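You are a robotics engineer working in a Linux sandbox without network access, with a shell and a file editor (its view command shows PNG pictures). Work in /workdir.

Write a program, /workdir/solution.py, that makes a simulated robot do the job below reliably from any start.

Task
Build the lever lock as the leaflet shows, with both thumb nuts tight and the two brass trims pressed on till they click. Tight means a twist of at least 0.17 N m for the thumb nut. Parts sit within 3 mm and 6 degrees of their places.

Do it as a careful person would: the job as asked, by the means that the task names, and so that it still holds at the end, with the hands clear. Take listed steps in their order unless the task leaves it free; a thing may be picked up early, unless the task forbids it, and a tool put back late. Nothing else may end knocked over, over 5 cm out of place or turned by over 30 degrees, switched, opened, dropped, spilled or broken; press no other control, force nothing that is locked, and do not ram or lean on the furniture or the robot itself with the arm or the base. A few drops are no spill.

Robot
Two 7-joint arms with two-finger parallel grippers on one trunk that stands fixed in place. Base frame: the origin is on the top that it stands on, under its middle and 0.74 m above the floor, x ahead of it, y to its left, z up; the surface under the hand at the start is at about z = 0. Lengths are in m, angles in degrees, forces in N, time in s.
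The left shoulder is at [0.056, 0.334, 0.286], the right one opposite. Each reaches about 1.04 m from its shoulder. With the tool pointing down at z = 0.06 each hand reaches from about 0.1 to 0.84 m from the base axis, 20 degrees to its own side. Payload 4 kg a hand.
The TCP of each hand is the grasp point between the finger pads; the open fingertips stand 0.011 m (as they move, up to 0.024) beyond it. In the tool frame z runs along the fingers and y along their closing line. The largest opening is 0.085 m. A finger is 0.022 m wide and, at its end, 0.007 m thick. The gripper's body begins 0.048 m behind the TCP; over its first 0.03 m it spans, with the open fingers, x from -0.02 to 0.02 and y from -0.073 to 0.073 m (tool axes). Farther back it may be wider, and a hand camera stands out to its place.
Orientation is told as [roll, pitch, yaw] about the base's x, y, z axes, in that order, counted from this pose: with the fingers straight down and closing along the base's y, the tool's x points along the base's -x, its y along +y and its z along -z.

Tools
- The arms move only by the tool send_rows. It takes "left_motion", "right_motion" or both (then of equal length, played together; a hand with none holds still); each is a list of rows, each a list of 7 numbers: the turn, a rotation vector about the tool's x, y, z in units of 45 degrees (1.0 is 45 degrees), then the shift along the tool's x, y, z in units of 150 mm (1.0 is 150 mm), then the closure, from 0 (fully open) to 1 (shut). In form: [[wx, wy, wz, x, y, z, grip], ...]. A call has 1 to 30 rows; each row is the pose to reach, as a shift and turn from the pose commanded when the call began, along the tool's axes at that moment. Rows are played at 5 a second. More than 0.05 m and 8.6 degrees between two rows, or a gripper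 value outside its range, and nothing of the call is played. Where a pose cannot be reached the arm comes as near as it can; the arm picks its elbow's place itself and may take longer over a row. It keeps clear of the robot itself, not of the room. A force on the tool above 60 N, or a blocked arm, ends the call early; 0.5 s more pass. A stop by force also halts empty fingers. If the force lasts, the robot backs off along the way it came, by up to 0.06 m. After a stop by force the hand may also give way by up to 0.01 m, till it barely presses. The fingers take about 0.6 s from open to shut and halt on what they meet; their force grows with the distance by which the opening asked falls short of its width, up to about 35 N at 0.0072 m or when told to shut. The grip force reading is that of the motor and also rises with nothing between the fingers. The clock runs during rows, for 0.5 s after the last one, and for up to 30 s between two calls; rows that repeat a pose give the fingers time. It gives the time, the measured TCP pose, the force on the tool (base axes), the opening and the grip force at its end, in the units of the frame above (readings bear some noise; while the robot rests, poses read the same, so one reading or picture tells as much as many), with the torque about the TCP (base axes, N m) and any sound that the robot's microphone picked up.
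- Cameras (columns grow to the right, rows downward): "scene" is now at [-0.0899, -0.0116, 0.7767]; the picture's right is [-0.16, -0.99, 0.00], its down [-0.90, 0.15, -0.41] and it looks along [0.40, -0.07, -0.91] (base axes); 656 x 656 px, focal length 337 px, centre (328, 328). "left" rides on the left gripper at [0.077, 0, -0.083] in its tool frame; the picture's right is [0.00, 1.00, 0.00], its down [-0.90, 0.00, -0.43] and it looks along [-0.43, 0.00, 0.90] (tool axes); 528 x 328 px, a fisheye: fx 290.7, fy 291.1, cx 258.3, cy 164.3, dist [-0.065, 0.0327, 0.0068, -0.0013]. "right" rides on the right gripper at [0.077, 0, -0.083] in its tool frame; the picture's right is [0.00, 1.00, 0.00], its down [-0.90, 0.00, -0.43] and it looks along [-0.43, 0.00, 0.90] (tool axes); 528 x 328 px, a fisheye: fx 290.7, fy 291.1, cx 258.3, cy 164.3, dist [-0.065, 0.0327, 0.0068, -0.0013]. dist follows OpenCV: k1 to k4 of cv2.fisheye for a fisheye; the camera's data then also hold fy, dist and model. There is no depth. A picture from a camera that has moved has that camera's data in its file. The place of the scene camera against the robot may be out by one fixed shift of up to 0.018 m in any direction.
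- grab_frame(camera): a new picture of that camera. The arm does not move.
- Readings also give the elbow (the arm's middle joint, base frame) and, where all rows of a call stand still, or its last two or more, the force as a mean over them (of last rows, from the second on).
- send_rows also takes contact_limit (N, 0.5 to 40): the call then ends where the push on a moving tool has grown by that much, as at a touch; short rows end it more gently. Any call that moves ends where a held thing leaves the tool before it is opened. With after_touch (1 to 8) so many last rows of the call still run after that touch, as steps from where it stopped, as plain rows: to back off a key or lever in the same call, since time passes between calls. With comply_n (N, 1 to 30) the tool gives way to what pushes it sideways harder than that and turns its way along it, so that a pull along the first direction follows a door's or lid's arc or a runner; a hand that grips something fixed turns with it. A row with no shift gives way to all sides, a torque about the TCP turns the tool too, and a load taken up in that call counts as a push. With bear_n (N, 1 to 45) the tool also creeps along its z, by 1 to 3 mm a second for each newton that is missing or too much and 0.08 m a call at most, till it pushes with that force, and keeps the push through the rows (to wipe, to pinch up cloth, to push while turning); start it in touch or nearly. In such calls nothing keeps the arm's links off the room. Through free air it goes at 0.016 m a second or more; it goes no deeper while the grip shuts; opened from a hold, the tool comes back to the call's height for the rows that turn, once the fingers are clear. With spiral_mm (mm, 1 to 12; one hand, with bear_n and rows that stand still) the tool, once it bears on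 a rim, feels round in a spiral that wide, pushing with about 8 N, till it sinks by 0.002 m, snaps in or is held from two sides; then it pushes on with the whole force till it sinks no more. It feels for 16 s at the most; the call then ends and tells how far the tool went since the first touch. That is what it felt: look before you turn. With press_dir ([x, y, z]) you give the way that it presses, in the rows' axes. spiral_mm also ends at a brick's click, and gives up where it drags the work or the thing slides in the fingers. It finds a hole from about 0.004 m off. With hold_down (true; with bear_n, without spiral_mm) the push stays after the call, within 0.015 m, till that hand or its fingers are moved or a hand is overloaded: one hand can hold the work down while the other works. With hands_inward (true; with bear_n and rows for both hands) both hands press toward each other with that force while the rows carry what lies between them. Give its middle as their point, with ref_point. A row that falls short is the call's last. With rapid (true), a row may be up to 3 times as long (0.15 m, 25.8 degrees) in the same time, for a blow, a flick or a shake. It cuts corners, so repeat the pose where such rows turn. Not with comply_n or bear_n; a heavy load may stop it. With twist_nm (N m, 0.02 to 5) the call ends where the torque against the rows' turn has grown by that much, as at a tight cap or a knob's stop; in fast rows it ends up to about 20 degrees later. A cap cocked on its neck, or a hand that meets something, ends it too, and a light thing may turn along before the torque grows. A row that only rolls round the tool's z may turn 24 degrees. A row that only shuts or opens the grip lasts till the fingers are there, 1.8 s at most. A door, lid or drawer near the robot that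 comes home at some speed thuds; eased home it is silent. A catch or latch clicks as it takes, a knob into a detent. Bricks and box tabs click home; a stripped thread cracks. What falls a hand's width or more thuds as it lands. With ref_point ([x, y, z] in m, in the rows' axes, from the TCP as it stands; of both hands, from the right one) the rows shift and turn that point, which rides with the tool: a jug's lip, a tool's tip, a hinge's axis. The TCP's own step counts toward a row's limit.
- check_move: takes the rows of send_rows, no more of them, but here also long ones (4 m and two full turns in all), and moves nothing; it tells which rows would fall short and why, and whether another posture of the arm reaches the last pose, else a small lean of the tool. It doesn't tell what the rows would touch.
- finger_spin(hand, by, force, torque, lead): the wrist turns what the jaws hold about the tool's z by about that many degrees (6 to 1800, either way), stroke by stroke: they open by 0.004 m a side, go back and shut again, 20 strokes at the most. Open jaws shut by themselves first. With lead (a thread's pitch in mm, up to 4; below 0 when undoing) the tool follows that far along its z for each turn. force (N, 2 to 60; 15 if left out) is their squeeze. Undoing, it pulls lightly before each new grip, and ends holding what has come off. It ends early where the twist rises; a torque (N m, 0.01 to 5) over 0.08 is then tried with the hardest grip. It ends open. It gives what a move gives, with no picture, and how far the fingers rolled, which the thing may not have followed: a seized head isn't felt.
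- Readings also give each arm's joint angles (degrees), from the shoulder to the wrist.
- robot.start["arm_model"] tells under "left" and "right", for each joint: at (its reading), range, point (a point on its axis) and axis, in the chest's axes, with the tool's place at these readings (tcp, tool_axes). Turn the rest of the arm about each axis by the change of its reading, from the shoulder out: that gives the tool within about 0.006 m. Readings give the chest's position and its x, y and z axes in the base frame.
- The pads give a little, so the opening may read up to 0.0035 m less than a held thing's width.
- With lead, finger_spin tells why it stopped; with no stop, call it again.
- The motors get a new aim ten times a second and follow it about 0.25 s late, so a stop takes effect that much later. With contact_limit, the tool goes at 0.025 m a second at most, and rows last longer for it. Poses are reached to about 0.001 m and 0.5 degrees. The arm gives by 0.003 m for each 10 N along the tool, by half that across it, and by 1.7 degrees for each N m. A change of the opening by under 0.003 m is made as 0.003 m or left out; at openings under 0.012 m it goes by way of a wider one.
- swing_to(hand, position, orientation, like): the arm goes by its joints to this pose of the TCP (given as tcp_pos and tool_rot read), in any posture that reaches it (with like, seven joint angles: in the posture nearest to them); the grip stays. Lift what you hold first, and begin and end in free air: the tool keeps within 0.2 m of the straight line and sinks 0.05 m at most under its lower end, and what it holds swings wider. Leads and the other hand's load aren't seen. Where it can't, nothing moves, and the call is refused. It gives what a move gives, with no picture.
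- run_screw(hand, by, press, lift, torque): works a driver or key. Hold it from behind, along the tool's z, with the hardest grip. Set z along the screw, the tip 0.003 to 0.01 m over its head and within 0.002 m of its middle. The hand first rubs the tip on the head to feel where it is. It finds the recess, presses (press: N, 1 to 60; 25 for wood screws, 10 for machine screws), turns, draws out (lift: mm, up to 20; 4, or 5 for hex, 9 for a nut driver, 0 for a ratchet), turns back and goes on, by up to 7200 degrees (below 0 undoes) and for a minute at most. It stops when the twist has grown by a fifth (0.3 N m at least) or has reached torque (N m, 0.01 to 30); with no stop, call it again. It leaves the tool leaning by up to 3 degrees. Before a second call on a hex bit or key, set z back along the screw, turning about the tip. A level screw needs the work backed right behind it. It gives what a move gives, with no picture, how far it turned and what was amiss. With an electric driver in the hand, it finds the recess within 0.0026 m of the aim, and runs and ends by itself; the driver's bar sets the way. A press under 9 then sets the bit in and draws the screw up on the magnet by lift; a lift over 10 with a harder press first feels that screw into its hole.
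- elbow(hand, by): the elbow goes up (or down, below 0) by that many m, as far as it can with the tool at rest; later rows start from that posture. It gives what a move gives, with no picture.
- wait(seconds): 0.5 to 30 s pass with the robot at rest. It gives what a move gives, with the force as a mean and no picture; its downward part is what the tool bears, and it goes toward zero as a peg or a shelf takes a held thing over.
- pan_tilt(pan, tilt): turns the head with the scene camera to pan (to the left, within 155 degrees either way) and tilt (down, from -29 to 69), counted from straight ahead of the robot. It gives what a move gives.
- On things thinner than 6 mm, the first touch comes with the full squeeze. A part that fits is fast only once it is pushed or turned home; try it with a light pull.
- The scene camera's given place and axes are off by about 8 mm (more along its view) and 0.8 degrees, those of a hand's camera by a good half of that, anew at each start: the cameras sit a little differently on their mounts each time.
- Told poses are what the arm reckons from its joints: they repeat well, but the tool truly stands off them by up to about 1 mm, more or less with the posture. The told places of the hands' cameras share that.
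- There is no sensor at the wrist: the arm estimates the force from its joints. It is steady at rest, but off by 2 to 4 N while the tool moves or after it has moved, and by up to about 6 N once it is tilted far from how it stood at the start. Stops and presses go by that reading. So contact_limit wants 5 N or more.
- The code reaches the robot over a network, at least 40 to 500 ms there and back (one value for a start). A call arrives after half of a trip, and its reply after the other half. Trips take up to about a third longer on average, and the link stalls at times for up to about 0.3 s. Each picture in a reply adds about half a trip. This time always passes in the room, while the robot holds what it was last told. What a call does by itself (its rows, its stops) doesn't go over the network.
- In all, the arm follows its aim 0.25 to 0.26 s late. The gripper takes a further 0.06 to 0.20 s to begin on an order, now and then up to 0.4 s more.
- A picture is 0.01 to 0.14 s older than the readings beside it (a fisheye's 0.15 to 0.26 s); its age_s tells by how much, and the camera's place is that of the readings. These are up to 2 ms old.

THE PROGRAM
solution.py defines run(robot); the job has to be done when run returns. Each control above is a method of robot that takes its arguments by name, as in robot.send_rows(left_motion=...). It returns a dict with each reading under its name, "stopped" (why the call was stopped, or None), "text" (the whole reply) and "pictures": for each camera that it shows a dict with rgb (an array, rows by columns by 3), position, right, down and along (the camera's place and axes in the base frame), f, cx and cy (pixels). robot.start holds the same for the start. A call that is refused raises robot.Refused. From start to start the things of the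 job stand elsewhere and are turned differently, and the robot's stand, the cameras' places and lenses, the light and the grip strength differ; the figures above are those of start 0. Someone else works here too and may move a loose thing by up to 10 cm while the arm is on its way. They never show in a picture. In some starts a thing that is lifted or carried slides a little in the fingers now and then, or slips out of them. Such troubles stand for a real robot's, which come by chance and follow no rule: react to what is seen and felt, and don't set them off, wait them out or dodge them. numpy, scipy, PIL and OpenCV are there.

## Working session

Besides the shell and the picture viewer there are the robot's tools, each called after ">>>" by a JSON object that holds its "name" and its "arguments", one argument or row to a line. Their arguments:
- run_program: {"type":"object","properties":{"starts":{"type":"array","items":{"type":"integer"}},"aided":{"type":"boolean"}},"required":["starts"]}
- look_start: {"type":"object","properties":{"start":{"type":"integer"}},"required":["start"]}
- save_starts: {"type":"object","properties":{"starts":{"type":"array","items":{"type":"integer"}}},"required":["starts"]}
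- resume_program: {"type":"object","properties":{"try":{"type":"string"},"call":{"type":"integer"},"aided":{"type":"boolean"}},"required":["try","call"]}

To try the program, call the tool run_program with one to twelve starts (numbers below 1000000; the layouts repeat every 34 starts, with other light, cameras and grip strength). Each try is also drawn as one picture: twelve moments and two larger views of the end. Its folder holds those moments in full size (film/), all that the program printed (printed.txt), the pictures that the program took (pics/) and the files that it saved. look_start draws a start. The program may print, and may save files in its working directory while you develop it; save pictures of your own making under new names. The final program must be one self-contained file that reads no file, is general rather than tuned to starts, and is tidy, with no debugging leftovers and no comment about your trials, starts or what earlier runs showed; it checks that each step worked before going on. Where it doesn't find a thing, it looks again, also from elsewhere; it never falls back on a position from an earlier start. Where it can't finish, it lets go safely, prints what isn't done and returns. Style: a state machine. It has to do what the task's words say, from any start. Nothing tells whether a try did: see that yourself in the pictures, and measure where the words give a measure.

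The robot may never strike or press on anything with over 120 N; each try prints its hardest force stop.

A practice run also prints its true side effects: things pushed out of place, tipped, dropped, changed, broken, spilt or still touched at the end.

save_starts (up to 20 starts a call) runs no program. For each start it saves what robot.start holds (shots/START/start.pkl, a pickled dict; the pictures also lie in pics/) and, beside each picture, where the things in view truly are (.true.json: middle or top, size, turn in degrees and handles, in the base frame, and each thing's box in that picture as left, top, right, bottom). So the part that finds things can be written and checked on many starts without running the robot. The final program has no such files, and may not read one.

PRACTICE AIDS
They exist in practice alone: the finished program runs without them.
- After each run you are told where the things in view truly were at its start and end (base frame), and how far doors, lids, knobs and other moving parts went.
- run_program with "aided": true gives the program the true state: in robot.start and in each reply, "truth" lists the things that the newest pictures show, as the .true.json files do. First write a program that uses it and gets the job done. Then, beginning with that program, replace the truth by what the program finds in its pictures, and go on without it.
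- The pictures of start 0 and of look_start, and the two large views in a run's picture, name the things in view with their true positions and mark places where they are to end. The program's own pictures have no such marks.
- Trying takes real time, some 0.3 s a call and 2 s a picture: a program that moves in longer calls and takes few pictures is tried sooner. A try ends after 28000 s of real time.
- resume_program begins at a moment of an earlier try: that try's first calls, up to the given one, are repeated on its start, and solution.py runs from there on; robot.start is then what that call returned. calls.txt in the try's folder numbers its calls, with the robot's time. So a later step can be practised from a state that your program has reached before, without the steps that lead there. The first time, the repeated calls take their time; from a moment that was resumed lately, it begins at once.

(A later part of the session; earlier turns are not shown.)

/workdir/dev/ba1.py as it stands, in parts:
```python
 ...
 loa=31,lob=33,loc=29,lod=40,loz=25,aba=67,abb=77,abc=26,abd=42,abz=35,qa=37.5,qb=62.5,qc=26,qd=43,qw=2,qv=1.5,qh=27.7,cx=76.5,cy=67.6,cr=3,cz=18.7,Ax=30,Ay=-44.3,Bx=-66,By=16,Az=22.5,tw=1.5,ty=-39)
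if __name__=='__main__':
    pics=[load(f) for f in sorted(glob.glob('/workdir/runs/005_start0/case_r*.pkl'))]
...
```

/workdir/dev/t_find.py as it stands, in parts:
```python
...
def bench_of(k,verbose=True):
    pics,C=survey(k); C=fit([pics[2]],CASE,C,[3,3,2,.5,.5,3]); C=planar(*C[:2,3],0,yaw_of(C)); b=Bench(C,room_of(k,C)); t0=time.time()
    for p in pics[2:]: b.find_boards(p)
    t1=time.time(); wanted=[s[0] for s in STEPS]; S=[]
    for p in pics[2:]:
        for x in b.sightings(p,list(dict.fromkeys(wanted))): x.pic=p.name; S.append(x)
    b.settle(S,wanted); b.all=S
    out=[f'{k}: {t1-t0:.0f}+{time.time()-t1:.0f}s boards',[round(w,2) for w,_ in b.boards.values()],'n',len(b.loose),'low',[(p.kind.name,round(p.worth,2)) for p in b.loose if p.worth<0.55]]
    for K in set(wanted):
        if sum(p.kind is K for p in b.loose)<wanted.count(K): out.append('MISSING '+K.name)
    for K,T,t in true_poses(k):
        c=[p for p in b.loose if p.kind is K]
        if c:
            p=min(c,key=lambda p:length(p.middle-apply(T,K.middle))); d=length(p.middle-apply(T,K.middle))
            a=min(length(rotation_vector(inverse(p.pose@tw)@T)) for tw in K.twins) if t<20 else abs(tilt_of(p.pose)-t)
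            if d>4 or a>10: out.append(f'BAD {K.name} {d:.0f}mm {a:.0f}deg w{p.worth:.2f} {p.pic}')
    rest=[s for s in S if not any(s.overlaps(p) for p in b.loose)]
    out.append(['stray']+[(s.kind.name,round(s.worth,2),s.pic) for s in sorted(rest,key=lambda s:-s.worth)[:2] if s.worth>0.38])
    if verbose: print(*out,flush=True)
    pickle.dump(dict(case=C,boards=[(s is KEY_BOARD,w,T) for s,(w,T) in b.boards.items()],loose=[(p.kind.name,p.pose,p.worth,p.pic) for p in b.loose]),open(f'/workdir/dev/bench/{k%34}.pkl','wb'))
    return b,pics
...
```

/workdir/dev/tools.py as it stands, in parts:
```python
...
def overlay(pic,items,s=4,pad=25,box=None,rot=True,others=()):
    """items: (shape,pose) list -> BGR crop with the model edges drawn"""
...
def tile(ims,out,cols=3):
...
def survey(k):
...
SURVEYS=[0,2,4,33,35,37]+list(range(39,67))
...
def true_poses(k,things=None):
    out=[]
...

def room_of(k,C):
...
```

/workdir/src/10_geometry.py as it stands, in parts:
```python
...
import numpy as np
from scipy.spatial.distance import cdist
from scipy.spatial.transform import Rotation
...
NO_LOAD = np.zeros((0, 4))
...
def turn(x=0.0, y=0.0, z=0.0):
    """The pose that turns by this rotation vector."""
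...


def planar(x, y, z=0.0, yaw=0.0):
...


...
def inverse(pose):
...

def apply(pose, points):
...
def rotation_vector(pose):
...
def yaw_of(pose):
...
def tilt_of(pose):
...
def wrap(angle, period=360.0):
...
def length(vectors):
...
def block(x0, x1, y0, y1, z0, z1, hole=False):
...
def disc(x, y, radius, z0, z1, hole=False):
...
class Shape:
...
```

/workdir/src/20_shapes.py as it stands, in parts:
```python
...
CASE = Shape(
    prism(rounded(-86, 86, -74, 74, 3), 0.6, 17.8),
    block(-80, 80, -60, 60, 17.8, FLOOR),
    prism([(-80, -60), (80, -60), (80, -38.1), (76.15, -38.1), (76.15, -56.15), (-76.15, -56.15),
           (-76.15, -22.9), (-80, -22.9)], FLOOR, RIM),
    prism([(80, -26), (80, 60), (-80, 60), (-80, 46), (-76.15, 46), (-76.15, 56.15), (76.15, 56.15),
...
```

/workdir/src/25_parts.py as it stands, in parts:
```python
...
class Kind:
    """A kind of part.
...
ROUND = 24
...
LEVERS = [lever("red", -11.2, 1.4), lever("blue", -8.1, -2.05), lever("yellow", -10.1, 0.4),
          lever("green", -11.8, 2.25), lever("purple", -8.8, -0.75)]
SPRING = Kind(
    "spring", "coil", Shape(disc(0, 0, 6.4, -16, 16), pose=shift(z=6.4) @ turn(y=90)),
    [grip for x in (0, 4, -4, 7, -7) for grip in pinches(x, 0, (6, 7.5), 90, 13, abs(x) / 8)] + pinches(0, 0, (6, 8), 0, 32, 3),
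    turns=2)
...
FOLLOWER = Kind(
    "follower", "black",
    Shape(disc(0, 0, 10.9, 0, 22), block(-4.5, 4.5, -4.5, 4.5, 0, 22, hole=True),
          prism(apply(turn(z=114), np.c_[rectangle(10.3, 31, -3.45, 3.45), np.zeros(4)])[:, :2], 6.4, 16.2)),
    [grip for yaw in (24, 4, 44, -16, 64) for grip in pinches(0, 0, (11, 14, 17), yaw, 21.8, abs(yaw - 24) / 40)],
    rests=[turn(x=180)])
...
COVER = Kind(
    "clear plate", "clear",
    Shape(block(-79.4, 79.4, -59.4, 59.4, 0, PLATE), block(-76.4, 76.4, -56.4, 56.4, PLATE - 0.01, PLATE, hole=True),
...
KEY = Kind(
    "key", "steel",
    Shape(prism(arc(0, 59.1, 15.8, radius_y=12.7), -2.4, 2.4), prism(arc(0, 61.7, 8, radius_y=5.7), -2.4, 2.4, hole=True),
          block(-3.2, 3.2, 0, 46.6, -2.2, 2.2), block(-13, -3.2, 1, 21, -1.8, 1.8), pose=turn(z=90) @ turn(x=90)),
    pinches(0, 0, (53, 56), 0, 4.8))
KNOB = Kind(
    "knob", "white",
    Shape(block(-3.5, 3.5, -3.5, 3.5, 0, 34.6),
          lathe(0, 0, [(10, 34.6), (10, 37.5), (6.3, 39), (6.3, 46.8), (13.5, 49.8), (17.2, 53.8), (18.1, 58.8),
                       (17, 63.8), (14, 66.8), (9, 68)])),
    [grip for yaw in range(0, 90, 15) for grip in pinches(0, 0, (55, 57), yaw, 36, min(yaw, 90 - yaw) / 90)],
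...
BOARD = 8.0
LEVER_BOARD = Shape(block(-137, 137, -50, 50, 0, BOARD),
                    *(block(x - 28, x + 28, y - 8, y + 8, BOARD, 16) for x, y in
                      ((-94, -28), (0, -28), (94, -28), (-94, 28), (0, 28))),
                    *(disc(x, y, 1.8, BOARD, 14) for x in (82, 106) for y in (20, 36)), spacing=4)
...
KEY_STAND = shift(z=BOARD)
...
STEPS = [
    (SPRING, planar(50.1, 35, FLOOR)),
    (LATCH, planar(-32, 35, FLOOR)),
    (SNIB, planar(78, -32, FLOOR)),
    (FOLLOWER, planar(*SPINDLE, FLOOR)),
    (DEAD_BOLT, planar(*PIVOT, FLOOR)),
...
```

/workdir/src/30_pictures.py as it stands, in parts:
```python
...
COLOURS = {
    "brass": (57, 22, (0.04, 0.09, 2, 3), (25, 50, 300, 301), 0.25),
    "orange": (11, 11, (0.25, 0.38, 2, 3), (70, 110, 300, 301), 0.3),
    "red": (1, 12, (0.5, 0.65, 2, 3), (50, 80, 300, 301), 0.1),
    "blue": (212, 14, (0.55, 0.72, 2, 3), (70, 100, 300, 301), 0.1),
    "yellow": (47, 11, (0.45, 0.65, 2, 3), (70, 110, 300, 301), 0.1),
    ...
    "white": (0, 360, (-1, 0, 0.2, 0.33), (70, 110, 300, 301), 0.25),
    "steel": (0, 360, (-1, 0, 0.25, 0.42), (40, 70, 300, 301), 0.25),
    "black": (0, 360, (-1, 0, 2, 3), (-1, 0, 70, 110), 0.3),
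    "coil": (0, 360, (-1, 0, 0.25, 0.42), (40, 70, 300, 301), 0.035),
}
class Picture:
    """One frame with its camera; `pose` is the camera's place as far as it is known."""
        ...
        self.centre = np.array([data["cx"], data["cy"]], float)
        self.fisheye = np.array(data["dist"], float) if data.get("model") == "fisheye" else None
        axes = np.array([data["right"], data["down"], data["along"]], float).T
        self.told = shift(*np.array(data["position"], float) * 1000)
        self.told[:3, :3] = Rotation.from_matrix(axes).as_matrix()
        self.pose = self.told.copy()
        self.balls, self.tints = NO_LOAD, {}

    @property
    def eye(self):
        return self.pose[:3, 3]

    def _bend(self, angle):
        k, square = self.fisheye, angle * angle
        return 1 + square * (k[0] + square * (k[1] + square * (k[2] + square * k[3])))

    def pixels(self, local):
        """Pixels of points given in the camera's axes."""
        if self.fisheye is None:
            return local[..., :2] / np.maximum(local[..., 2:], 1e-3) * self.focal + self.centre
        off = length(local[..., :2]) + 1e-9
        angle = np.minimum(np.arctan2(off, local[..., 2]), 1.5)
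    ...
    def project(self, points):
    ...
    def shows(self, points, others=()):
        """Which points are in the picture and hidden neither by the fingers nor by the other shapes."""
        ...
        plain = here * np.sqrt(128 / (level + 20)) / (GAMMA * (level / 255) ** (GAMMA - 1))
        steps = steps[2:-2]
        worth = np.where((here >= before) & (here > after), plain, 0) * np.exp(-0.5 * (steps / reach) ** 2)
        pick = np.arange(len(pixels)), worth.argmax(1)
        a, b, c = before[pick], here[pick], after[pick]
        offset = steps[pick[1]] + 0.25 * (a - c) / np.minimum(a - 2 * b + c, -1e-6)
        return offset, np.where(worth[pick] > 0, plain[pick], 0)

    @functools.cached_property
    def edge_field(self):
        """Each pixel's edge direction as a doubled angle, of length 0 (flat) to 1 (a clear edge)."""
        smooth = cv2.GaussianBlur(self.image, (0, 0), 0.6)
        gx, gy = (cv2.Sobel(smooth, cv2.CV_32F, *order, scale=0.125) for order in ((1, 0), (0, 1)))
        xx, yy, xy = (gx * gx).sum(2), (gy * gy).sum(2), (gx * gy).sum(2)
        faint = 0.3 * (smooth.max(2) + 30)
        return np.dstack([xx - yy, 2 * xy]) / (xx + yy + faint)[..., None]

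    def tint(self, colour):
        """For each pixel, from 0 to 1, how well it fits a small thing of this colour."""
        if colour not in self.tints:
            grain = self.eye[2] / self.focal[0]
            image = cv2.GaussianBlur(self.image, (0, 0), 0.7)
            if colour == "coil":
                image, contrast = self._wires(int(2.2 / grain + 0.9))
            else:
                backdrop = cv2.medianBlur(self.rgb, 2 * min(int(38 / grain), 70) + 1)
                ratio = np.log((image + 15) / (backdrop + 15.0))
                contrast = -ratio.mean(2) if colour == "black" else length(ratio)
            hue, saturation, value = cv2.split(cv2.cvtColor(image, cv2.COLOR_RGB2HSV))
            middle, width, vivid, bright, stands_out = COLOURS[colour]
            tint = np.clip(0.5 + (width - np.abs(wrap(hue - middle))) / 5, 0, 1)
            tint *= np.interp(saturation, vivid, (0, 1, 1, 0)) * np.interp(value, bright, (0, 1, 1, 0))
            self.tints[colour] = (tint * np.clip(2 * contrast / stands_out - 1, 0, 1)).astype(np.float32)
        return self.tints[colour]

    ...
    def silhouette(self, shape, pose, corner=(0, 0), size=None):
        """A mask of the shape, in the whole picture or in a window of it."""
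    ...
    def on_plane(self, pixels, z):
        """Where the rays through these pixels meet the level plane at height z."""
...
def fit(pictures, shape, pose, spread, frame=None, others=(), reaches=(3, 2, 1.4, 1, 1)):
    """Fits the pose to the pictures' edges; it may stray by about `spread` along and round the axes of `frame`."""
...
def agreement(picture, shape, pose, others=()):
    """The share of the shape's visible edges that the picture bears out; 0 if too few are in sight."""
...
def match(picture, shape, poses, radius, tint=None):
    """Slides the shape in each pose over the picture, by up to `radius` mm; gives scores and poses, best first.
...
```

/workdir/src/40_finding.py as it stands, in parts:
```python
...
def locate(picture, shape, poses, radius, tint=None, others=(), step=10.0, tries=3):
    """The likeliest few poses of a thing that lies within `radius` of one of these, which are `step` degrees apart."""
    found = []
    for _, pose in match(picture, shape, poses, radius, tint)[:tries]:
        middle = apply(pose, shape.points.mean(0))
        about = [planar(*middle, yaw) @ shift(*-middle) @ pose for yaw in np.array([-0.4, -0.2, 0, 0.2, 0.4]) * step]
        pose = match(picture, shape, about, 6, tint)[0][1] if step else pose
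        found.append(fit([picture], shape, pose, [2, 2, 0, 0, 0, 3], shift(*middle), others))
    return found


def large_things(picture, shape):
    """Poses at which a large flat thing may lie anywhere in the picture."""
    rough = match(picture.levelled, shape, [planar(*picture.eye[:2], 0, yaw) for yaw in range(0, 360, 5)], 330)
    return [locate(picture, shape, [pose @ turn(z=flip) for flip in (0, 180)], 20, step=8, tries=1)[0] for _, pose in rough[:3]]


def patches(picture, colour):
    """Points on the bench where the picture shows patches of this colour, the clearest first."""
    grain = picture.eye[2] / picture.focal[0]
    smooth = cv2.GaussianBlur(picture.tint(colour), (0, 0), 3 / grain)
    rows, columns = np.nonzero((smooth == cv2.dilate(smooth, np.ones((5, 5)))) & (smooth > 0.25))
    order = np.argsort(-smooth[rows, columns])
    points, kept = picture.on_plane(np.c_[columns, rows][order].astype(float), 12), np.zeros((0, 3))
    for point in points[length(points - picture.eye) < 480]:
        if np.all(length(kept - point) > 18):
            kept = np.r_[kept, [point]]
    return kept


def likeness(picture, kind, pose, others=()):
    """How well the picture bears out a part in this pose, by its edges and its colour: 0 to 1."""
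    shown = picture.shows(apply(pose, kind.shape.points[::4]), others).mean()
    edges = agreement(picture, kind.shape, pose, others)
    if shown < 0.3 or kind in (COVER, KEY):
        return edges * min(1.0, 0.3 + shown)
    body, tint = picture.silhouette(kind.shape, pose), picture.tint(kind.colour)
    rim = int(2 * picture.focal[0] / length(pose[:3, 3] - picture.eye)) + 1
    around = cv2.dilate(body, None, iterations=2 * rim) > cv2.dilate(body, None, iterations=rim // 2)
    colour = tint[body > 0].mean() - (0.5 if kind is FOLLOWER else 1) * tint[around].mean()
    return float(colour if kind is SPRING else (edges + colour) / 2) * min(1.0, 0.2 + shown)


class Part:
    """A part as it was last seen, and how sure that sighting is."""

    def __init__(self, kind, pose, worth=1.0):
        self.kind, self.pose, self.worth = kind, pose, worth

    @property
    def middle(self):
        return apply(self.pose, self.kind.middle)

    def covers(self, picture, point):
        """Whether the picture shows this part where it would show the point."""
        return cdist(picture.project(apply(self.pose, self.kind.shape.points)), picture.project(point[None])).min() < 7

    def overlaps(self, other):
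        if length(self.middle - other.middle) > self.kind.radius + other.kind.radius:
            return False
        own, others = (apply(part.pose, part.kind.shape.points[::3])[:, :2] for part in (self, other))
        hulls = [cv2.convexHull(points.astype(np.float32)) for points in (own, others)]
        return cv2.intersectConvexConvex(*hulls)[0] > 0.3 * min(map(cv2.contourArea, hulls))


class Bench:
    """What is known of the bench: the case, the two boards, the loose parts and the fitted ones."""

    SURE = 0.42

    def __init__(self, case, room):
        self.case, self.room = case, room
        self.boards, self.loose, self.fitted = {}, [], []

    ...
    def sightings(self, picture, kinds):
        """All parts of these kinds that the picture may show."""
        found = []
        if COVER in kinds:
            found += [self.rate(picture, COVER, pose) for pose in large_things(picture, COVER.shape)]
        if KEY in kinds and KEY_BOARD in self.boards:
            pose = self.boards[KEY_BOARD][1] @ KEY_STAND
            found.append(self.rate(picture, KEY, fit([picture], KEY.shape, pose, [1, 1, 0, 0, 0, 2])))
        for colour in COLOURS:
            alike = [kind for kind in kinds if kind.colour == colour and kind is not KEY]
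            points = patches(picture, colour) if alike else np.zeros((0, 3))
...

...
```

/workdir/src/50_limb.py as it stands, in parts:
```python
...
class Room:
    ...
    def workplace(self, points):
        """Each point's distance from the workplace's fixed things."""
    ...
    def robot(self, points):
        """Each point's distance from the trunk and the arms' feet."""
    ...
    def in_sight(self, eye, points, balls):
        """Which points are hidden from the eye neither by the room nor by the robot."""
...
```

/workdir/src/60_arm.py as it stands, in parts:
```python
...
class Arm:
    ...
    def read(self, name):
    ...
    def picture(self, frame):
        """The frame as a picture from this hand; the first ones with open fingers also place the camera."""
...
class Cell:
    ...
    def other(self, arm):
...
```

View /workdir/v/a.png

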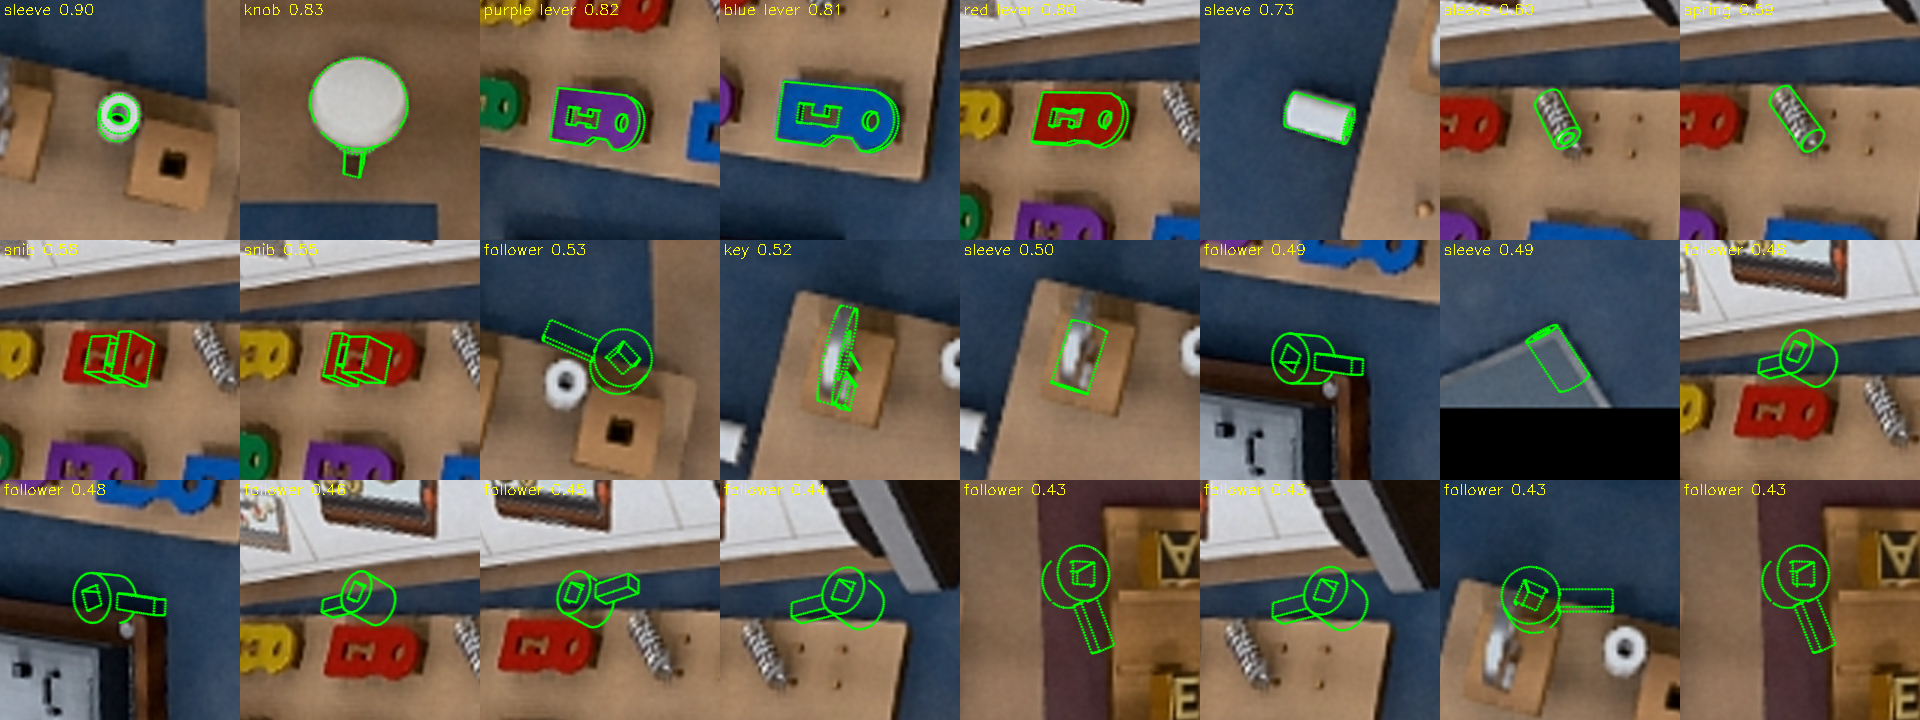

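```bash
cd /workdir && cat > /tmp/a.py <<'E'
exec(open('/workdir/dev/tools.py').read())
import collections
R=collections.defaultdict(list)
for k in SURVEYS:
    pics,C=survey(k); room=room_of(k,C)
    for p in pics[2:]:
        sm=cv2.GaussianBlur(p.image,(0,0),0.7); v=sm.max(2); s=(v-sm.min(2))/(v+20); h=cv2.cvtColor(sm,cv2.COLOR_RGB2HSV)[...,0]
        for K,T,t in true_poses(k):
            if K.colour in('clear',): continue
            pts=apply(T,K.shape.points[::7])
            if not p.shows(pts,[(CASE,C)]).all() or length(pts[0]-p.eye)>450 or not room.in_sight(p.eye,pts[:3],NO_LOAD).all(): continue
            m=p.silhouette(K.shape,T); a=cv2.dilate(m,np.ones((15,15),np.uint8))-cv2.dilate(m,np.ones((7,7),np.uint8)); m=cv2.erode(m,np.ones((3,3),np.uint8))
            if m.sum()==0: continue
            R[K.name].append(np.c_[wrap(h[m>0]-COLOURS[K.colour][0]),s[m>0],v[m>0]])
            bg=np.c_[h[a>0],s[a>0],v[a>0]]; 
            if abs(np.median(bg[:,0])-210)<25: R['mat'].append(bg[np.abs(bg[:,0]-210)<25])
            elif abs(np.median(bg[:,0])-28)<15: R['wood'].append(bg[np.abs(bg[:,0]-28)<15])
for n,r in R.items():
    a=np.concatenate(r); q=np.percentile(a,[2,15,50,85,98],axis=0); print('%-13s'%n,'h',q[:,0].round(),'s',q[:,1].round(2),'v',q[:,2].round())
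E
python /tmp/a.py
```

```text
spring        h [-160. -149. -129.   24.   45.] s [0.01 0.03 0.09 0.24 0.42] v [ 40.  64. 103. 147. 196.]
mat           h [207. 209. 212. 216. 222.] s [0.2  0.28 0.35 0.44 0.51] v [ 50.  70.  91. 111. 130.]
blue lever    h [-3. -2. -0.  3. 15.] s [0.3  0.66 0.84 0.88 0.9 ] v [ 80. 123. 154. 199. 244.]
wood          h [23. 27. 29. 31. 34.] s [0.18 0.31 0.38 0.45 0.56] v [ 78. 113. 149. 184. 216.]
purple lever  h [-7. -3.  1.  8. 39.] s [0.38 0.53 0.62 0.66 0.69] v [ 71. 102. 127. 160. 214.]
red lever     h [ 1.  4.  6.  8. 13.] s [0.63 0.8  0.85 0.87 0.88] v [106. 139. 164. 199. 251.]
green lever   h [-44.  -7.   2.   4.   6.] s [0.42 0.64 0.81 0.86 0.88] v [ 77. 100. 120. 146. 172.]
key barrel    h [-24. -21. -16. -10.   7.] s [0.12 0.21 0.48 0.68 0.79] v [ 43.  77. 156. 236. 254.]
yellow lever  h [-8. -4. -1.  1.  5.] s [0.58 0.76 0.84 0.88 0.89] v [115. 170. 200. 233. 254.]
sleeve        h [-171. -148.   16.   42.  163.] s [0.   0.02 0.05 0.14 0.32] v [ 43.  87. 150. 224. 253.]
knob          h [-178. -153.   34.   61.  176.] s [0.   0.02 0.05 0.11 0.5 ] v [ 51. 161. 227. 254. 255.]
key           h [-161.  -31.   27.   32.   76.] s [0.01 0.04 0.26 0.54 0.68] v [ 59.  90. 126. 185. 243.]
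latch bolt    h [-24. -19. -15. -10.   3.] s [0.13 0.18 0.4  0.6  0.74] v [ 54. 112. 219. 253. 255.]
follower      h [-153. -146. -133.   23.   31.] s [0.03 0.1  0.25 0.43 0.55] v [  5.  14.  32.  65. 109.]
snib          h [-7. -3.  1.  7. 11.] s [0.31 0.4  0.54 0.78 0.86] v [ 81. 139. 221. 251. 255.]
dead bolt     h [-178. -157. -141.   30.  175.] s [0.   0.02 0.06 0.15 0.47] v [ 53. 114. 183. 249. 255.]
```

```bash
cd /workdir && python - <<'E'
s=open('src/30_pictures.py').read()
old=s[s.index("            else:\n                backdrop"):s.index("            hue, saturation, value = cv2.split")]
new='''            elif colour == "black":
                light = image.mean(2) + 15
                darker = percentile_filter(light[::8, ::8], 25, min(int(11 / grain), 20))
                contrast = np.log(cv2.resize(darker, light.shape[::-1]) / light)
            else:
                backdrop = cv2.medianBlur(self.rgb, 2 * min(int(38 / grain), 70) + 1)
                contrast = length(np.log((image + 15) / (backdrop + 15.0)))
'''
s=s.replace(old,new)
s=s.replace('''"steel": (0, 360, (-1, 0, 0.25, 0.42), (40, 70, 300, 301), 0.25),''','''"steel": (0, 360, (-1, 0, 0.2, 0.36), (40, 70, 300, 301), 0.25),''')
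open('src/30_pictures.py','w').write(s)
s=open('src/10_geometry.py').read()
s=s.replace("from scipy.spatial.distance","from scipy.ndimage import percentile_filter\nfrom scipy.spatial.distance")
open('src/10_geometry.py','w').write(s)
s=open('src/40_finding.py').read()
s=s.replace('''    smooth = cv2.GaussianBlur(picture.tint(colour), (0, 0), 3 / grain)
''','''    thinnest = np.ones([int({"coil": 2, "steel": 7}.get(colour, 4) / grain) + 1] * 2)
    smooth = cv2.GaussianBlur(cv2.morphologyEx(picture.tint(colour), cv2.MORPH_OPEN, thinnest), (0, 0), 3 / grain)
''')
old=s[s.index("        own, others = (apply(part.pose"):s.index("class Bench")]
new='''        own, others = (apply(part.pose, part.kind.shape.points[::3])[:, :2] for part in (self, other))
        for points, outline in ((own, others), (others, own)):
            if np.mean(Delaunay(outline).find_simplex(points) >= 0) > 0.2:
                return True
        return False


'''
s=s.replace(old,new)
open('src/40_finding.py','w').write(s)
s=open('src/10_geometry.py').read()
s=s.replace("from scipy.spatial.distance","from scipy.spatial import Delaunay\nfrom scipy.spatial.distance")
open('src/10_geometry.py','w').write(s)
E
sed -i 's/round(w,2) for w/float(round(w,2)) for w/; s/round(p.worth,2)/float(round(p.worth,2))/; s/round(s.worth,2)/float(round(s.worth,2))/' dev/t_find.py
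export OMP_NUM_THREADS=1; (python dev/t_find.py 48 & python dev/t_find.py 42 ; wait)
```

```text
48: 13+63s boards [0.63, 0.56] n 20 low [('key', 0.52)] BAD key barrel 1mm 33deg w0.82 view46 BAD knob 1mm 12deg w0.84 view141 ['stray', ('follower', 0.45, 'view12'), ('follower', 0.44, 'view12')]
42: 12+106s boards [0.59, 0.53] n 19 low [] MISSING spring BAD knob 1mm 29deg w0.85 view394 ['stray', ('follower', 0.48, 'case'), ('sleeve', 0.48, 'view13')]
```

```bash
cd /workdir && cat > /tmp/b.py <<'E'
exec(open('/workdir/dev/tools.py').read())
ims=[]
K=SPRING
for k in SURVEYS:
    pics,C=survey(k); room=room_of(k,C)
    T=[T for KK,T,t in true_poses(k) if KK is K][0]
    c=[p for p in pics[2:] if p.shows(apply(T,K.shape.points[::7]),[(CASE,C)]).all() and room.in_sight(p.eye,T[None,:3,3],NO_LOAD).all()]
    if not c: print(k,'none'); continue
    p=min(c,key=lambda p:length(p.eye-T[:3,3]))
    c=p.project(apply(T,K.middle)); box=[int(c[0])-25,int(c[1])-25,int(c[0])+25,int(c[1])+25]; p.name='%d %.2f'%(k,likeness(p,K,T))
    a=overlay(p,[],3,box=box); q=Picture.__new__(Picture); q.rgb=np.repeat((p.tint(K.colour)*255).astype(np.uint8)[...,None],3,2); ims.append(np.hstack([a,overlay(q,[],3,box=box)]))
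tile(ims,'v/a.png',6)
E
python /tmp/b.py
```

```text
(no output)
```

View /workdir/v/a.png

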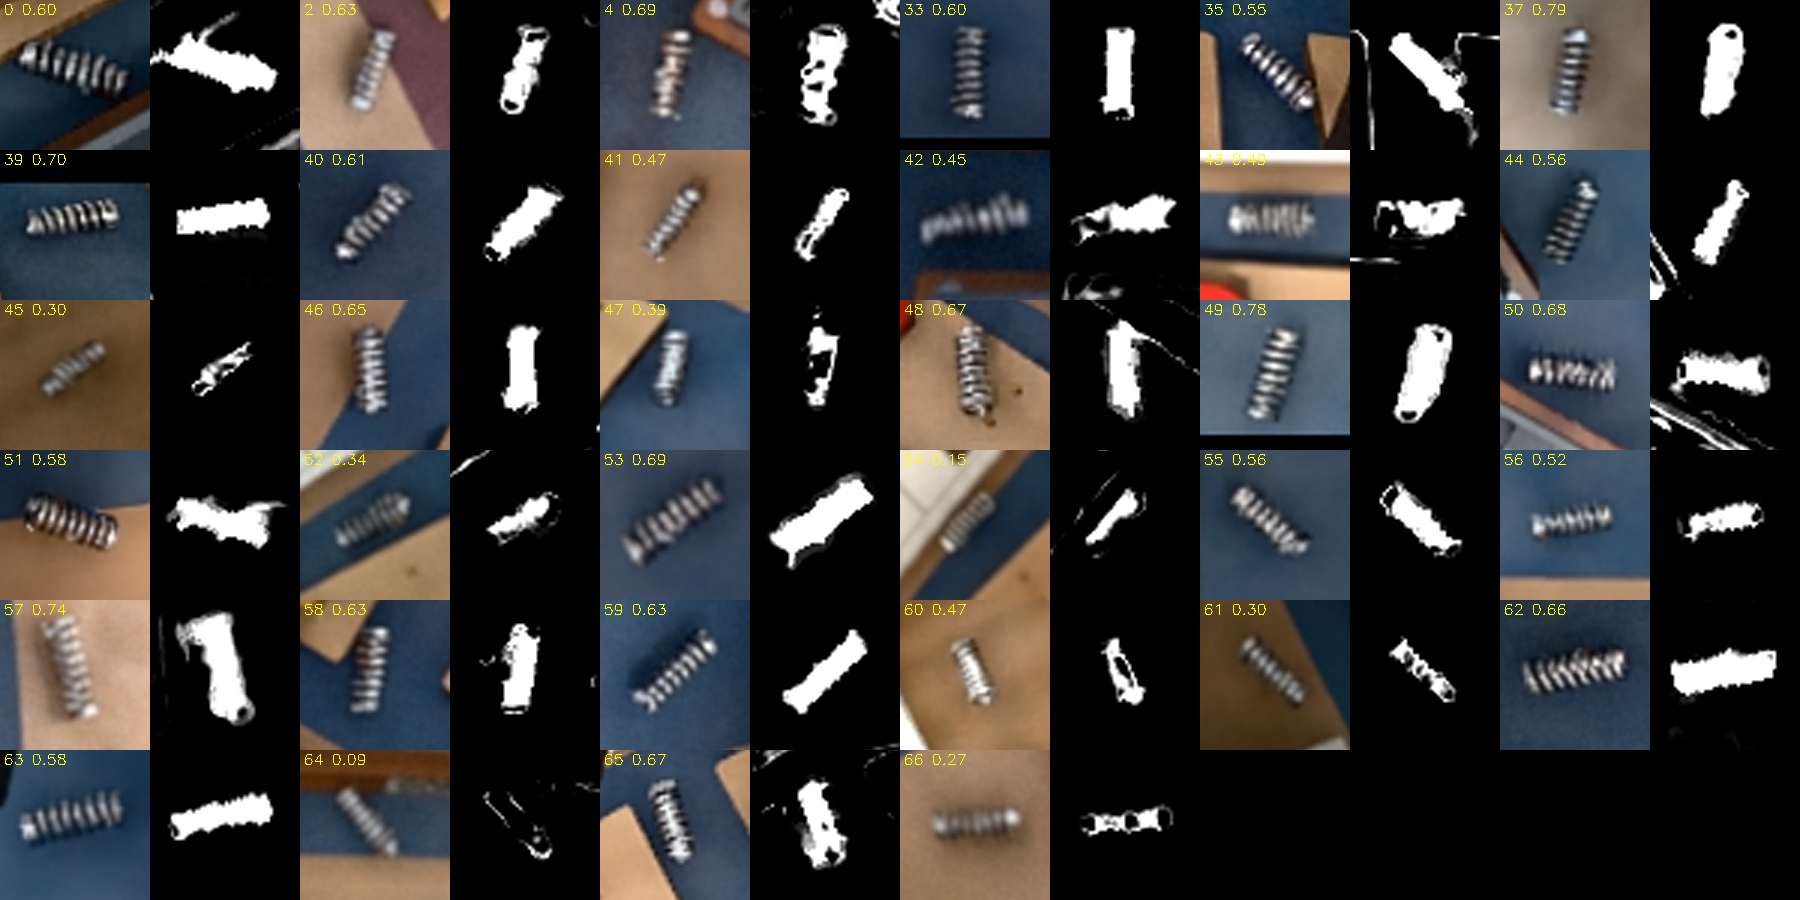

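```bash
cd /workdir && python - <<'E'
s=open('src/30_pictures.py').read()
old=s[s.index("            grain = self.eye[2] / self.focal[0]\n"):s.index("    @functools.cached_property\n    def levelled")]
new='''            image = self._wires[0] if colour == "coil" else cv2.GaussianBlur(self.image, (0, 0), 0.7)
            hue, saturation, value = cv2.split(cv2.cvtColor(image, cv2.COLOR_RGB2HSV))
            middle, width, vivid, bright, stands_out = COLOURS[colour]
            tint = np.clip(0.5 + (width - np.abs(wrap(hue - middle))) / 5, 0, 1)
            tint *= np.interp(saturation, vivid, (0, 1, 1, 0)) * np.interp(value, bright, (0, 1, 1, 0))
            if colour == "black":
                light = image.mean(2) + 15
                darker = percentile_filter(light[::8, ::8], 25, min(int(11 / self.grain), 20))
                contrast = np.log(cv2.resize(darker, light.shape[::-1]) / light)
            else:
                contrast = length(np.log((image + 15) / self._backdrop))
            contrast = np.interp(contrast / stands_out, (0.5, 1), (0, 1))
            if colour == "coil":
                contrast = np.maximum(self._wires[1], np.interp(self.grain, (0.7, 1), (0, 0.7)) * contrast)
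            self.tints[colour] = (tint * contrast).astype(np.float32)
        return self.tints[colour]

    @functools.cached_property
    def _backdrop(self):
        return cv2.medianBlur(self.rgb, 2 * min(int(38 / self.grain), 70) + 1) + 15.0

    @functools.cached_property
    def _wires(self):
        """The colour of fine bright lines, and from 0 to 1 how clearly they alternate with dark ones."""
        reach = int(2.2 / self.grain + 0.9)
        kernel = cv2.getStructuringElement(cv2.MORPH_ELLIPSE, (2 * reach + 1, 2 * reach + 1))
        bright, dark = (cv2.morphologyEx(self.image, way, kernel) for way in (cv2.MORPH_CLOSE, cv2.MORPH_OPEN))
        above, below = (cv2.GaussianBlur(a.mean(2), (0, 0), 0.6 * reach) for a in (bright - self.image, self.image - dark))
        return bright, np.interp(np.minimum(above, below) / (self.image.mean(2) + 60), (0.018, 0.035), (0, 1))

'''
s=s.replace(old,new)
s=s.replace('''(40, 70, 300, 301), 0.035),''','''(40, 70, 300, 301), 0.25),''')
s=s.replace('''    def _bend(self, angle):''','''    @property
    def grain(self):
        """How many mm of the bench under the camera a pixel spans."""
        return self.eye[2] / self.focal[0]

    def _bend(self, angle):''')
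open('src/30_pictures.py','w').write(s)

s=open('src/25_parts.py').read()
old=s[s.index("LEVER_BOARD = Shape("):s.index("KEY_STAND")]
new='''LEVER_BOARD = Kind(
    "lever board", None,
    Shape(block(-137, 137, -50, 50, 0, BOARD),
          *(block(x - 28, x + 28, y - 8, y + 8, BOARD, 16) for x, y in ((-94, -28), (0, -28), (94, -28), (-94, 28), (0, 28))),
          *(disc(x, y, 1.8, BOARD, 14) for x in (82, 106) for y in (20, 36)), spacing=4), [])
KEY_BOARD = Kind(
    "key board", None,
    Shape(block(-30, 91, -83, 28, 0, BOARD), block(-14, 14, -17.5, 14.5, BOARD, 33),
          block(47, 75, -14, 14, BOARD, 33), block(57, 65, -4, 4, BOARD, 33, hole=True),
          disc(0, -61, 2.8, BOARD, 18), disc(61, -61, 2.8, BOARD, 18), spacing=2.5), [])
BOARDS = [LEVER_BOARD, KEY_BOARD]
'''
s=s.replace(old,new).replace('"clear plate", "clear",','"clear plate", None,')
open('src/25_parts.py','w').write(s)

s=open('src/40_finding.py').read()
s=s[:s.index("def patches(")]+'''def patches(picture, colour):
    """Points on the bench where the picture shows patches of this colour, the clearest first."""
    thinnest = np.ones([int({"coil": 3, "steel": 7}.get(colour, 4) / picture.grain) + 1] * 2)
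    smooth = cv2.GaussianBlur(cv2.morphologyEx(picture.tint(colour), cv2.MORPH_OPEN, thinnest), (0, 0), 3 / picture.grain)
    rows, columns = np.nonzero((smooth == cv2.dilate(smooth, np.ones((5, 5)))) & (smooth > 0.25))
    order = np.argsort(-smooth[rows, columns])
    points, kept = picture.on_plane(np.c_[columns, rows][order].astype(float), 12), np.zeros((0, 3))
    for point in points[length(points - picture.eye) < 480]:
        if np.all(length(kept - point) > 18):
            kept = np.r_[kept, [point]]
    return kept


def likeness(picture, kind, pose, others=()):
    """How well the picture bears out a part in this pose, by its edges and its colour: 0 to 1."""
    shown = picture.shows(apply(pose, kind.shape.points[::4]), others).mean()
    edges = agreement(picture, kind.shape, pose, others)
    if shown < 0.3 or kind.colour is None or kind is KEY:
        return 1.25 * edges * min(1.0, 0.2 + shown)
    body, tint = picture.silhouette(kind.shape, pose), picture.tint(kind.colour)
    rim = int(2 * picture.focal[0] / length(pose[:3, 3] - picture.eye)) + 1
    around = cv2.dilate(body, None, iterations=2 * rim) > cv2.dilate(body, None, iterations=rim // 2)
    colour = tint[body > 0].mean() - (0.5 if kind is FOLLOWER else 1) * tint[around].mean()
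    return float(colour if kind is SPRING else (edges + colour) / 2) * min(1.0, 0.2 + shown)


class Part:
    """A part as it was last seen, from how far, and how sure that sighting is."""

    def __init__(self, kind, pose, worth=1.0, distance=0.0):
        self.kind, self.pose, self.worth, self.distance = kind, pose, worth, distance

    @property
    def middle(self):
        return apply(self.pose, self.kind.middle)

    @property
    def points(self):
        return apply(self.pose, self.kind.shape.points[::3])

    def covers(self, picture, point):
        """Whether the picture shows this part where it would show the point."""
        return Delaunay(picture.project(self.points)).find_simplex(picture.project(point)) >= 0

    def overlaps(self, other):
        if length(self.middle - other.middle) > self.kind.radius + other.kind.radius:
            return False
        if self.kind in BOARDS or other.kind in BOARDS:
            return False
        return any(np.mean(Delaunay(a.points[:, :2]).find_simplex(b.points[:, :2]) >= 0) > 0.2
                   for a, b in ((self, other), (other, self)))


class Bench:
    """What is known of the bench: the case with the parts fitted so far, the boards and the loose parts."""

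    SURE, DOUBTFUL = 0.55, 0.3

    def __init__(self, case, room):
        self.case, self.room = case, room
        self.fitted, self.loose = [], []

    @property
    def wanted(self):
        return BOARDS + [kind for kind, _ in STEPS[len(self.fitted):]]

    def of_kind(self, *kinds):
        return [part for part in self.loose if part.kind in kinds]

    def missing(self):
        """The kinds of which not all parts have been seen for sure."""
        sure = [part.kind for part in self.loose if part.worth > self.SURE]
        return [kind for kind in dict.fromkeys(self.wanted) if sure.count(kind) < self.wanted.count(kind)]

    def lock(self):
        """The case and the fitted parts, as shapes with their poses."""
        return [(CASE, self.case), *((kind.shape, self.case @ place) for kind, place in self.fitted)]

    def ours(self, points):
        """Which points lie on this kit's share of the bench."""
        x, y, _ = np.moveaxis(apply(self.room.back, points), -1, 0)
        return (x > -530) & (x < 410) & (y > -390) & (self.room.workplace(points) > -5) & (self.room.robot(points) > 0)

    def in_case(self, points):
        return np.all(np.abs(apply(inverse(self.case), points)[..., :2]) < (82, 66), -1)

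    def support(self, kind, point):
        """The heights at which a part may rest at this point, the likeliest first."""
        for board in self.of_kind(*BOARDS):
            local, shape = apply(inverse(board.pose), point), board.kind.shape
            inside = min(*(local - shape.low)[:2], *(shape.high - local)[:2])
            if inside > -8:
                top = 2 * BOARD if board.kind is LEVER_BOARD and kind in LEVERS else BOARD
                return [top] if inside > 14 else [top, 0]
        return [0]

    def share_shown(self, picture, part):
        points = part.points[::5]
        tall = [(other.kind.shape, other.pose) for other in self.of_kind(KNOB) if not other.overlaps(part)]
        return np.mean(picture.shows(points, [(CASE, self.case), *tall]) & self.room.in_sight(picture.eye, points, picture.balls))

    def rate(self, picture, kind, pose):
        part = Part(kind, pose, 0.0, length(apply(pose, kind.middle) - picture.eye))
        if self.ours(part.points).mean() > 0.6 and self.in_case(part.points).mean() < 0.3:
            clear = self.room.in_sight(picture.eye, part.points[::5], picture.balls).mean()
            part.worth = likeness(picture, kind, pose, [(CASE, self.case)]) * (1 + clear) / 2
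        return part

    def track(self, picture, part):
        """The part as the picture shows it, if it has hardly moved."""
        kind = part.kind
        tint = picture.tint(kind.colour) if kind.colour and kind is not KEY else None
        pose = locate(picture, kind.shape, [part.pose], 6, tint, [(CASE, self.case)], step=8 if kind.radius > 30 else 20)[0]
        return self.rate(picture, kind, pose)

    def recognise(self, picture, kind, point):
        """The part of this kind that best explains the patch at the point."""
        found = [Part(kind, np.eye(4), 0.0)]
        for height, (rank, rest) in itertools.product(self.support(kind, point), enumerate(kind.rests)):
            turns = kind.turns if abs(rest[2, 2]) > 0.99 else 1
            yaws = np.arange(0, 360 / turns, 15 if kind.radius < 25 else 10) if turns < ROUND else [0]
            middle = picture.on_plane(picture.project(point), height + apply(rest, kind.middle)[2])
            poses = [planar(*middle[:2], height, yaw) @ rest for yaw in yaws]
            for pose in locate(picture, kind.shape, poses, kind.radius, picture.tint(kind.colour), [(CASE, self.case)],
                               step=12 * (turns < ROUND), tries=2):
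                found.append(self.rate(picture, kind, pose))
                found[-1].worth -= 0.03 * (rank > 0)
        return max(found, key=lambda part: part.worth)

    def search(self, picture, kinds):
        """Adds the parts of these kinds that the picture shows in places not yet accounted for."""
        for kind in kinds:
            if kind.colour is None:
                self.add([self.rate(picture, kind, pose) for pose in large_things(picture, kind.shape)])
        for board in self.of_kind(KEY_BOARD) * (KEY in kinds):
            self.add([self.track(picture, Part(KEY, board.pose @ KEY_STAND))])
        for colour in COLOURS:
            if any(kind.colour == colour and kind is not KEY for kind in kinds):
                alike = [kind for kind in dict.fromkeys(self.wanted) if kind.colour == colour and kind is not KEY]
                points = patches(picture, colour)
                points = points[self.ours(points) & ~self.in_case(points) & picture.shows(points, [(CASE, self.case)])]
                for point in points[self.room.in_sight(picture.eye, points, picture.balls)][:12]:
                    sure = [part for part in self.loose if part.worth > self.SURE and part.kind not in BOARDS]
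                    if not any(part.covers(picture, point) for part in sure):
                        self.add([self.recognise(picture, kind, point) for kind in alike])

    def add(self, sightings):
        """Keeps the surest sightings that do not overlap, as many of each kind as are wanted."""
        sightings, self.loose = self.loose + sightings, []
        for part in sorted(sightings, key=lambda part: -part.worth):
            room = self.wanted.count(part.kind) > len(self.of_kind(part.kind))
            if room and part.worth > self.DOUBTFUL and not any(part.overlaps(other) for other in self.loose):
                self.loose.append(part)

    def observe(self, picture):
        """Checks the known parts that the picture shows, and looks for the missing ones."""
        for part in self.loose:
            distance = length(part.middle - picture.eye)
            if distance < max(part.distance, 260) and self.share_shown(picture, part) > 0.85:
                now = self.track(picture, part)
                if now.worth > min(part.worth, self.SURE) and now.distance < part.distance + 40:
                    part.pose, part.worth, part.distance = now.pose, now.worth, now.distance
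                elif now.worth < self.DOUBTFUL + 0.1:
                    part.worth = min(part.worth, self.DOUBTFUL + 0.01)
        self.search(picture, self.missing())
'''
s=s.replace('''    for _, pose in match(picture, shape, poses, radius, tint)[:tries]:
        middle''','''    for score, pose in match(picture, shape, poses, radius, tint)[:tries]:
        if score < 0.45 and len(poses) > 1 and tint is not None:
            break
        middle''')
s=s.replace('''    return [locate(picture, shape, [pose @ turn(z=flip) for flip in (0, 180)], 20, step=8, tries=1)[0] for _, pose in rough[:3]]''',
'''    return [locate(picture, shape, [pose @ turn(z=flip) for flip in (0, 180)], 20, step=8, tries=1)[0] for _, pose in rough[:2]]''')
open('src/40_finding.py','w').write(s)
E
cat > dev/t_find.py <<'E'
exec(open('/workdir/dev/tools.py').read())
def bench_of(k,verbose=True):
    pics,C=survey(k); C=fit([pics[2]],CASE,C,[3,3,2,.5,.5,3]); C=planar(*C[:2,3],0,yaw_of(C)); b=Bench(C,room_of(k,C)); t0=time.time(); n=[]
    for p in pics[2:]: b.observe(p); n.append(len(b.missing()))
    out=[f'{k}: {time.time()-t0:.0f}s',n,[(p.kind.name,float(round(p.worth,2))) for p in b.loose if p.worth<0.58]]
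    for K in set(b.wanted):
        if sum(p.kind is K for p in b.loose)<b.wanted.count(K): out.append('MISSING '+K.name)
    for K,T,t in true_poses(k):
        c=[p for p in b.loose if p.kind is K]
        if c:
            p=min(c,key=lambda p:length(p.middle-apply(T,K.middle))); d=length(p.middle-apply(T,K.middle))
            a=min(length(rotation_vector(inverse(p.pose@tw)@T)) for tw in K.twins) if t<20 else abs(tilt_of(p.pose)-t)
            if d>4 or a>(10 if K not in (KNOB,) else 50): out.append(f'BAD {K.name} {d:.0f}mm {a:.0f}deg w{p.worth:.2f}')
    if verbose: print(*out,flush=True)
    pickle.dump(dict(case=C,loose=[(p.kind.name,p.pose,p.worth,p.distance) for p in b.loose]),open(f'/workdir/dev/bench/{k%34}.pkl','wb'))
    return b,pics
if __name__=='__main__':
    for k in (list(map(int,sys.argv[1:])) if sys.argv[1] not in 'ab' else SURVEYS['ab'.index(sys.argv[1])::2]): bench_of(k)
E
export OMP_NUM_THREADS=1; (python dev/t_find.py a > /tmp/fa & python dev/t_find.py b >/tmp/fb; wait); cat /tmp/fa /tmp/fb
```

```text
0: 29s [11, 6, 2, 0, 0, 0, 0, 0, 0] [] BAD key 4mm 1deg w0.67
4: 39s [11, 5, 3, 2, 2, 1, 1, 1, 1] [('lever board', 0.56), ('key', 0.52)]
35: 18s [11, 10, 4, 0, 0, 0, 0, 0] [] BAD spring 4mm 153deg w0.66 BAD key 5mm 2deg w0.63
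39: 24s [10, 9, 5, 0, 0, 0, 0, 0, 0] [] BAD spring 3mm 13deg w0.69 BAD red lever 22mm 1deg w0.80 BAD key barrel 1mm 24deg w0.74 BAD knob 8mm 41deg w0.92
41: 31s [11, 6, 3, 1, 1, 1, 1, 1] [('spring', 0.51)]
43: 41s [14, 9, 6, 4, 3, 3, 2, 1, 0] [] BAD spring 2mm 13deg w0.67
45: 33s [9, 7, 1, 1, 1, 1, 0, 0] [('yellow lever', 0.57), ('spring', 0.57)] BAD spring 450mm 14deg w0.57 BAD red lever 21mm 1deg w0.73 BAD yellow lever 21mm 1deg w0.57 BAD green lever 18mm 1deg w0.67 BAD purple lever 19mm 1deg w0.74 BAD key 7mm 2deg w0.63
47: 35s [14, 6, 2, 2, 2, 1, 1, 1, 1] [('spring', 0.53)] BAD spring 3mm 150deg w0.53 BAD purple lever 22mm 2deg w0.68 BAD sleeve 11mm 1deg w0.80
49: 24s [9, 6, 1, 0, 0, 0, 0, 0, 0] []
51: 28s [15, 6, 5, 2, 2, 2, 1] [('spring', 0.58)] MISSING thumb nut BAD sleeve 10mm 2deg w0.67
53: 28s [12, 7, 6, 5, 3, 2, 2, 2, 2] [('key', 0.54)] MISSING thumb nut BAD key 7mm 1deg w0.54
55: 24s [11, 7, 5, 2, 1, 1, 0, 0] [('spring', 0.57)] BAD key barrel 1mm 33deg w0.81 BAD key 5mm 1deg w0.88
57: 25s [13, 9, 4, 1] [('key', 0.57)] MISSING oval trim BAD knob 13mm 7deg w0.74
59: 22s [8, 3, 3, 2, 2, 0, 0, 0] [('key', 0.56)]
61: 35s [11, 7, 3, 2, 1, 1, 1, 1] [('key', 0.56), ('spring', 0.35)] BAD spring 639mm 68deg w0.35 BAD key 7mm 0deg w0.56
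63: 20s [12, 6, 3, 0, 0, 0, 0, 0] [('lever board', 0.57), ('spring', 0.56)] BAD red lever 17mm 1deg w0.61 BAD green lever 16mm 0deg w0.63 BAD purple lever 18mm 1deg w0.78
65: 26s [14, 9, 5, 0, 0, 0, 0, 0] [('spring', 0.58)] BAD spring 9mm 5deg w0.58 BAD yellow lever 25mm 0deg w0.86
2: 45s [12, 10, 4, 4, 3, 2, 2] [('key', 0.53), ('spring', 0.52)] BAD yellow lever 21mm 1deg w0.85
33: 30s [13, 10, 5, 1, 1, 0, 0, 0] [('green lever', 0.56)]
37: 46s [8, 3, 2, 0, 0, 0, 0] []
40: 32s [14, 11, 6, 2, 1, 0, 0, 0] [] BAD key barrel 1mm 25deg w0.79
42: 31s [9, 2, 2, 2, 2, 1, 1, 1] [('spring', 0.45)] BAD spring 460mm 80deg w0.45 BAD key barrel 1mm 71deg w0.72
44: 55s [13, 9, 2, 1, 0, 0, 0, 0] [] BAD red lever 20mm 2deg w0.72 BAD purple lever 22mm 1deg w0.68 BAD knob 9mm 7deg w0.72
46: 34s [12, 8, 4, 2, 2, 1, 1, 1, 1] [('key', 0.49)]
48: 29s [11, 4, 3, 1, 1, 0, 0, 0, 0] [] BAD spring 12mm 2deg w0.69 BAD sleeve 9mm 7deg w0.91
50: 25s [11, 5, 2, 1, 1, 0, 0, 0] [('lever board', 0.58)] BAD yellow lever 21mm 1deg w0.84 BAD key barrel 1mm 46deg w0.86
52: 30s [14, 8, 5, 2, 2, 2, 2, 2] [('key', 0.53), ('spring', 0.42)] BAD spring 4mm 120deg w0.42 BAD key barrel 1mm 105deg w0.77
54: 35s [13, 8, 3, 3, 3, 1, 1, 1] [('key', 0.57), ('snib', 0.56), ('follower', 0.56), ('spring', 0.36)] BAD spring 520mm 104deg w0.36 BAD snib 675mm 60deg w0.56 BAD red lever 24mm 1deg w0.74 BAD yellow lever 13mm 0deg w0.72 BAD green lever 12mm 1deg w0.69 BAD key 5mm 3deg w0.57
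56: 31s [14, 11, 3, 3, 0, 0, 0, 0] [] BAD red lever 20mm 1deg w0.80 BAD sleeve 57mm 7deg w0.95
58: 27s [13, 8, 3, 1, 0, 0, 0, 0, 0] [] BAD spring 1mm 150deg w0.70 BAD key 19mm 1deg w0.59
60: 21s [14, 7, 2, 0, 0, 0, 0] [('spring', 0.57)] BAD red lever 1mm 180deg w0.72 BAD key barrel 1mm 25deg w0.70 BAD knob 9mm 8deg w0.83
62: 23s [12, 7, 2, 1, 0, 0, 0, 0] [('key', 0.57)] BAD red lever 23mm 1deg w0.75
64: 37s [14, 10, 4, 3, 3, 2, 1, 0] [('lever board', 0.58)] BAD key barrel 5mm 110deg w0.63
66: 25s [11, 9, 5, 3, 1, 1, 1, 1] [('lever board', 0.56), ('spring', 0.45)] BAD spring 596mm 33deg w0.45 BAD key barrel 0mm 89deg w0.66
```

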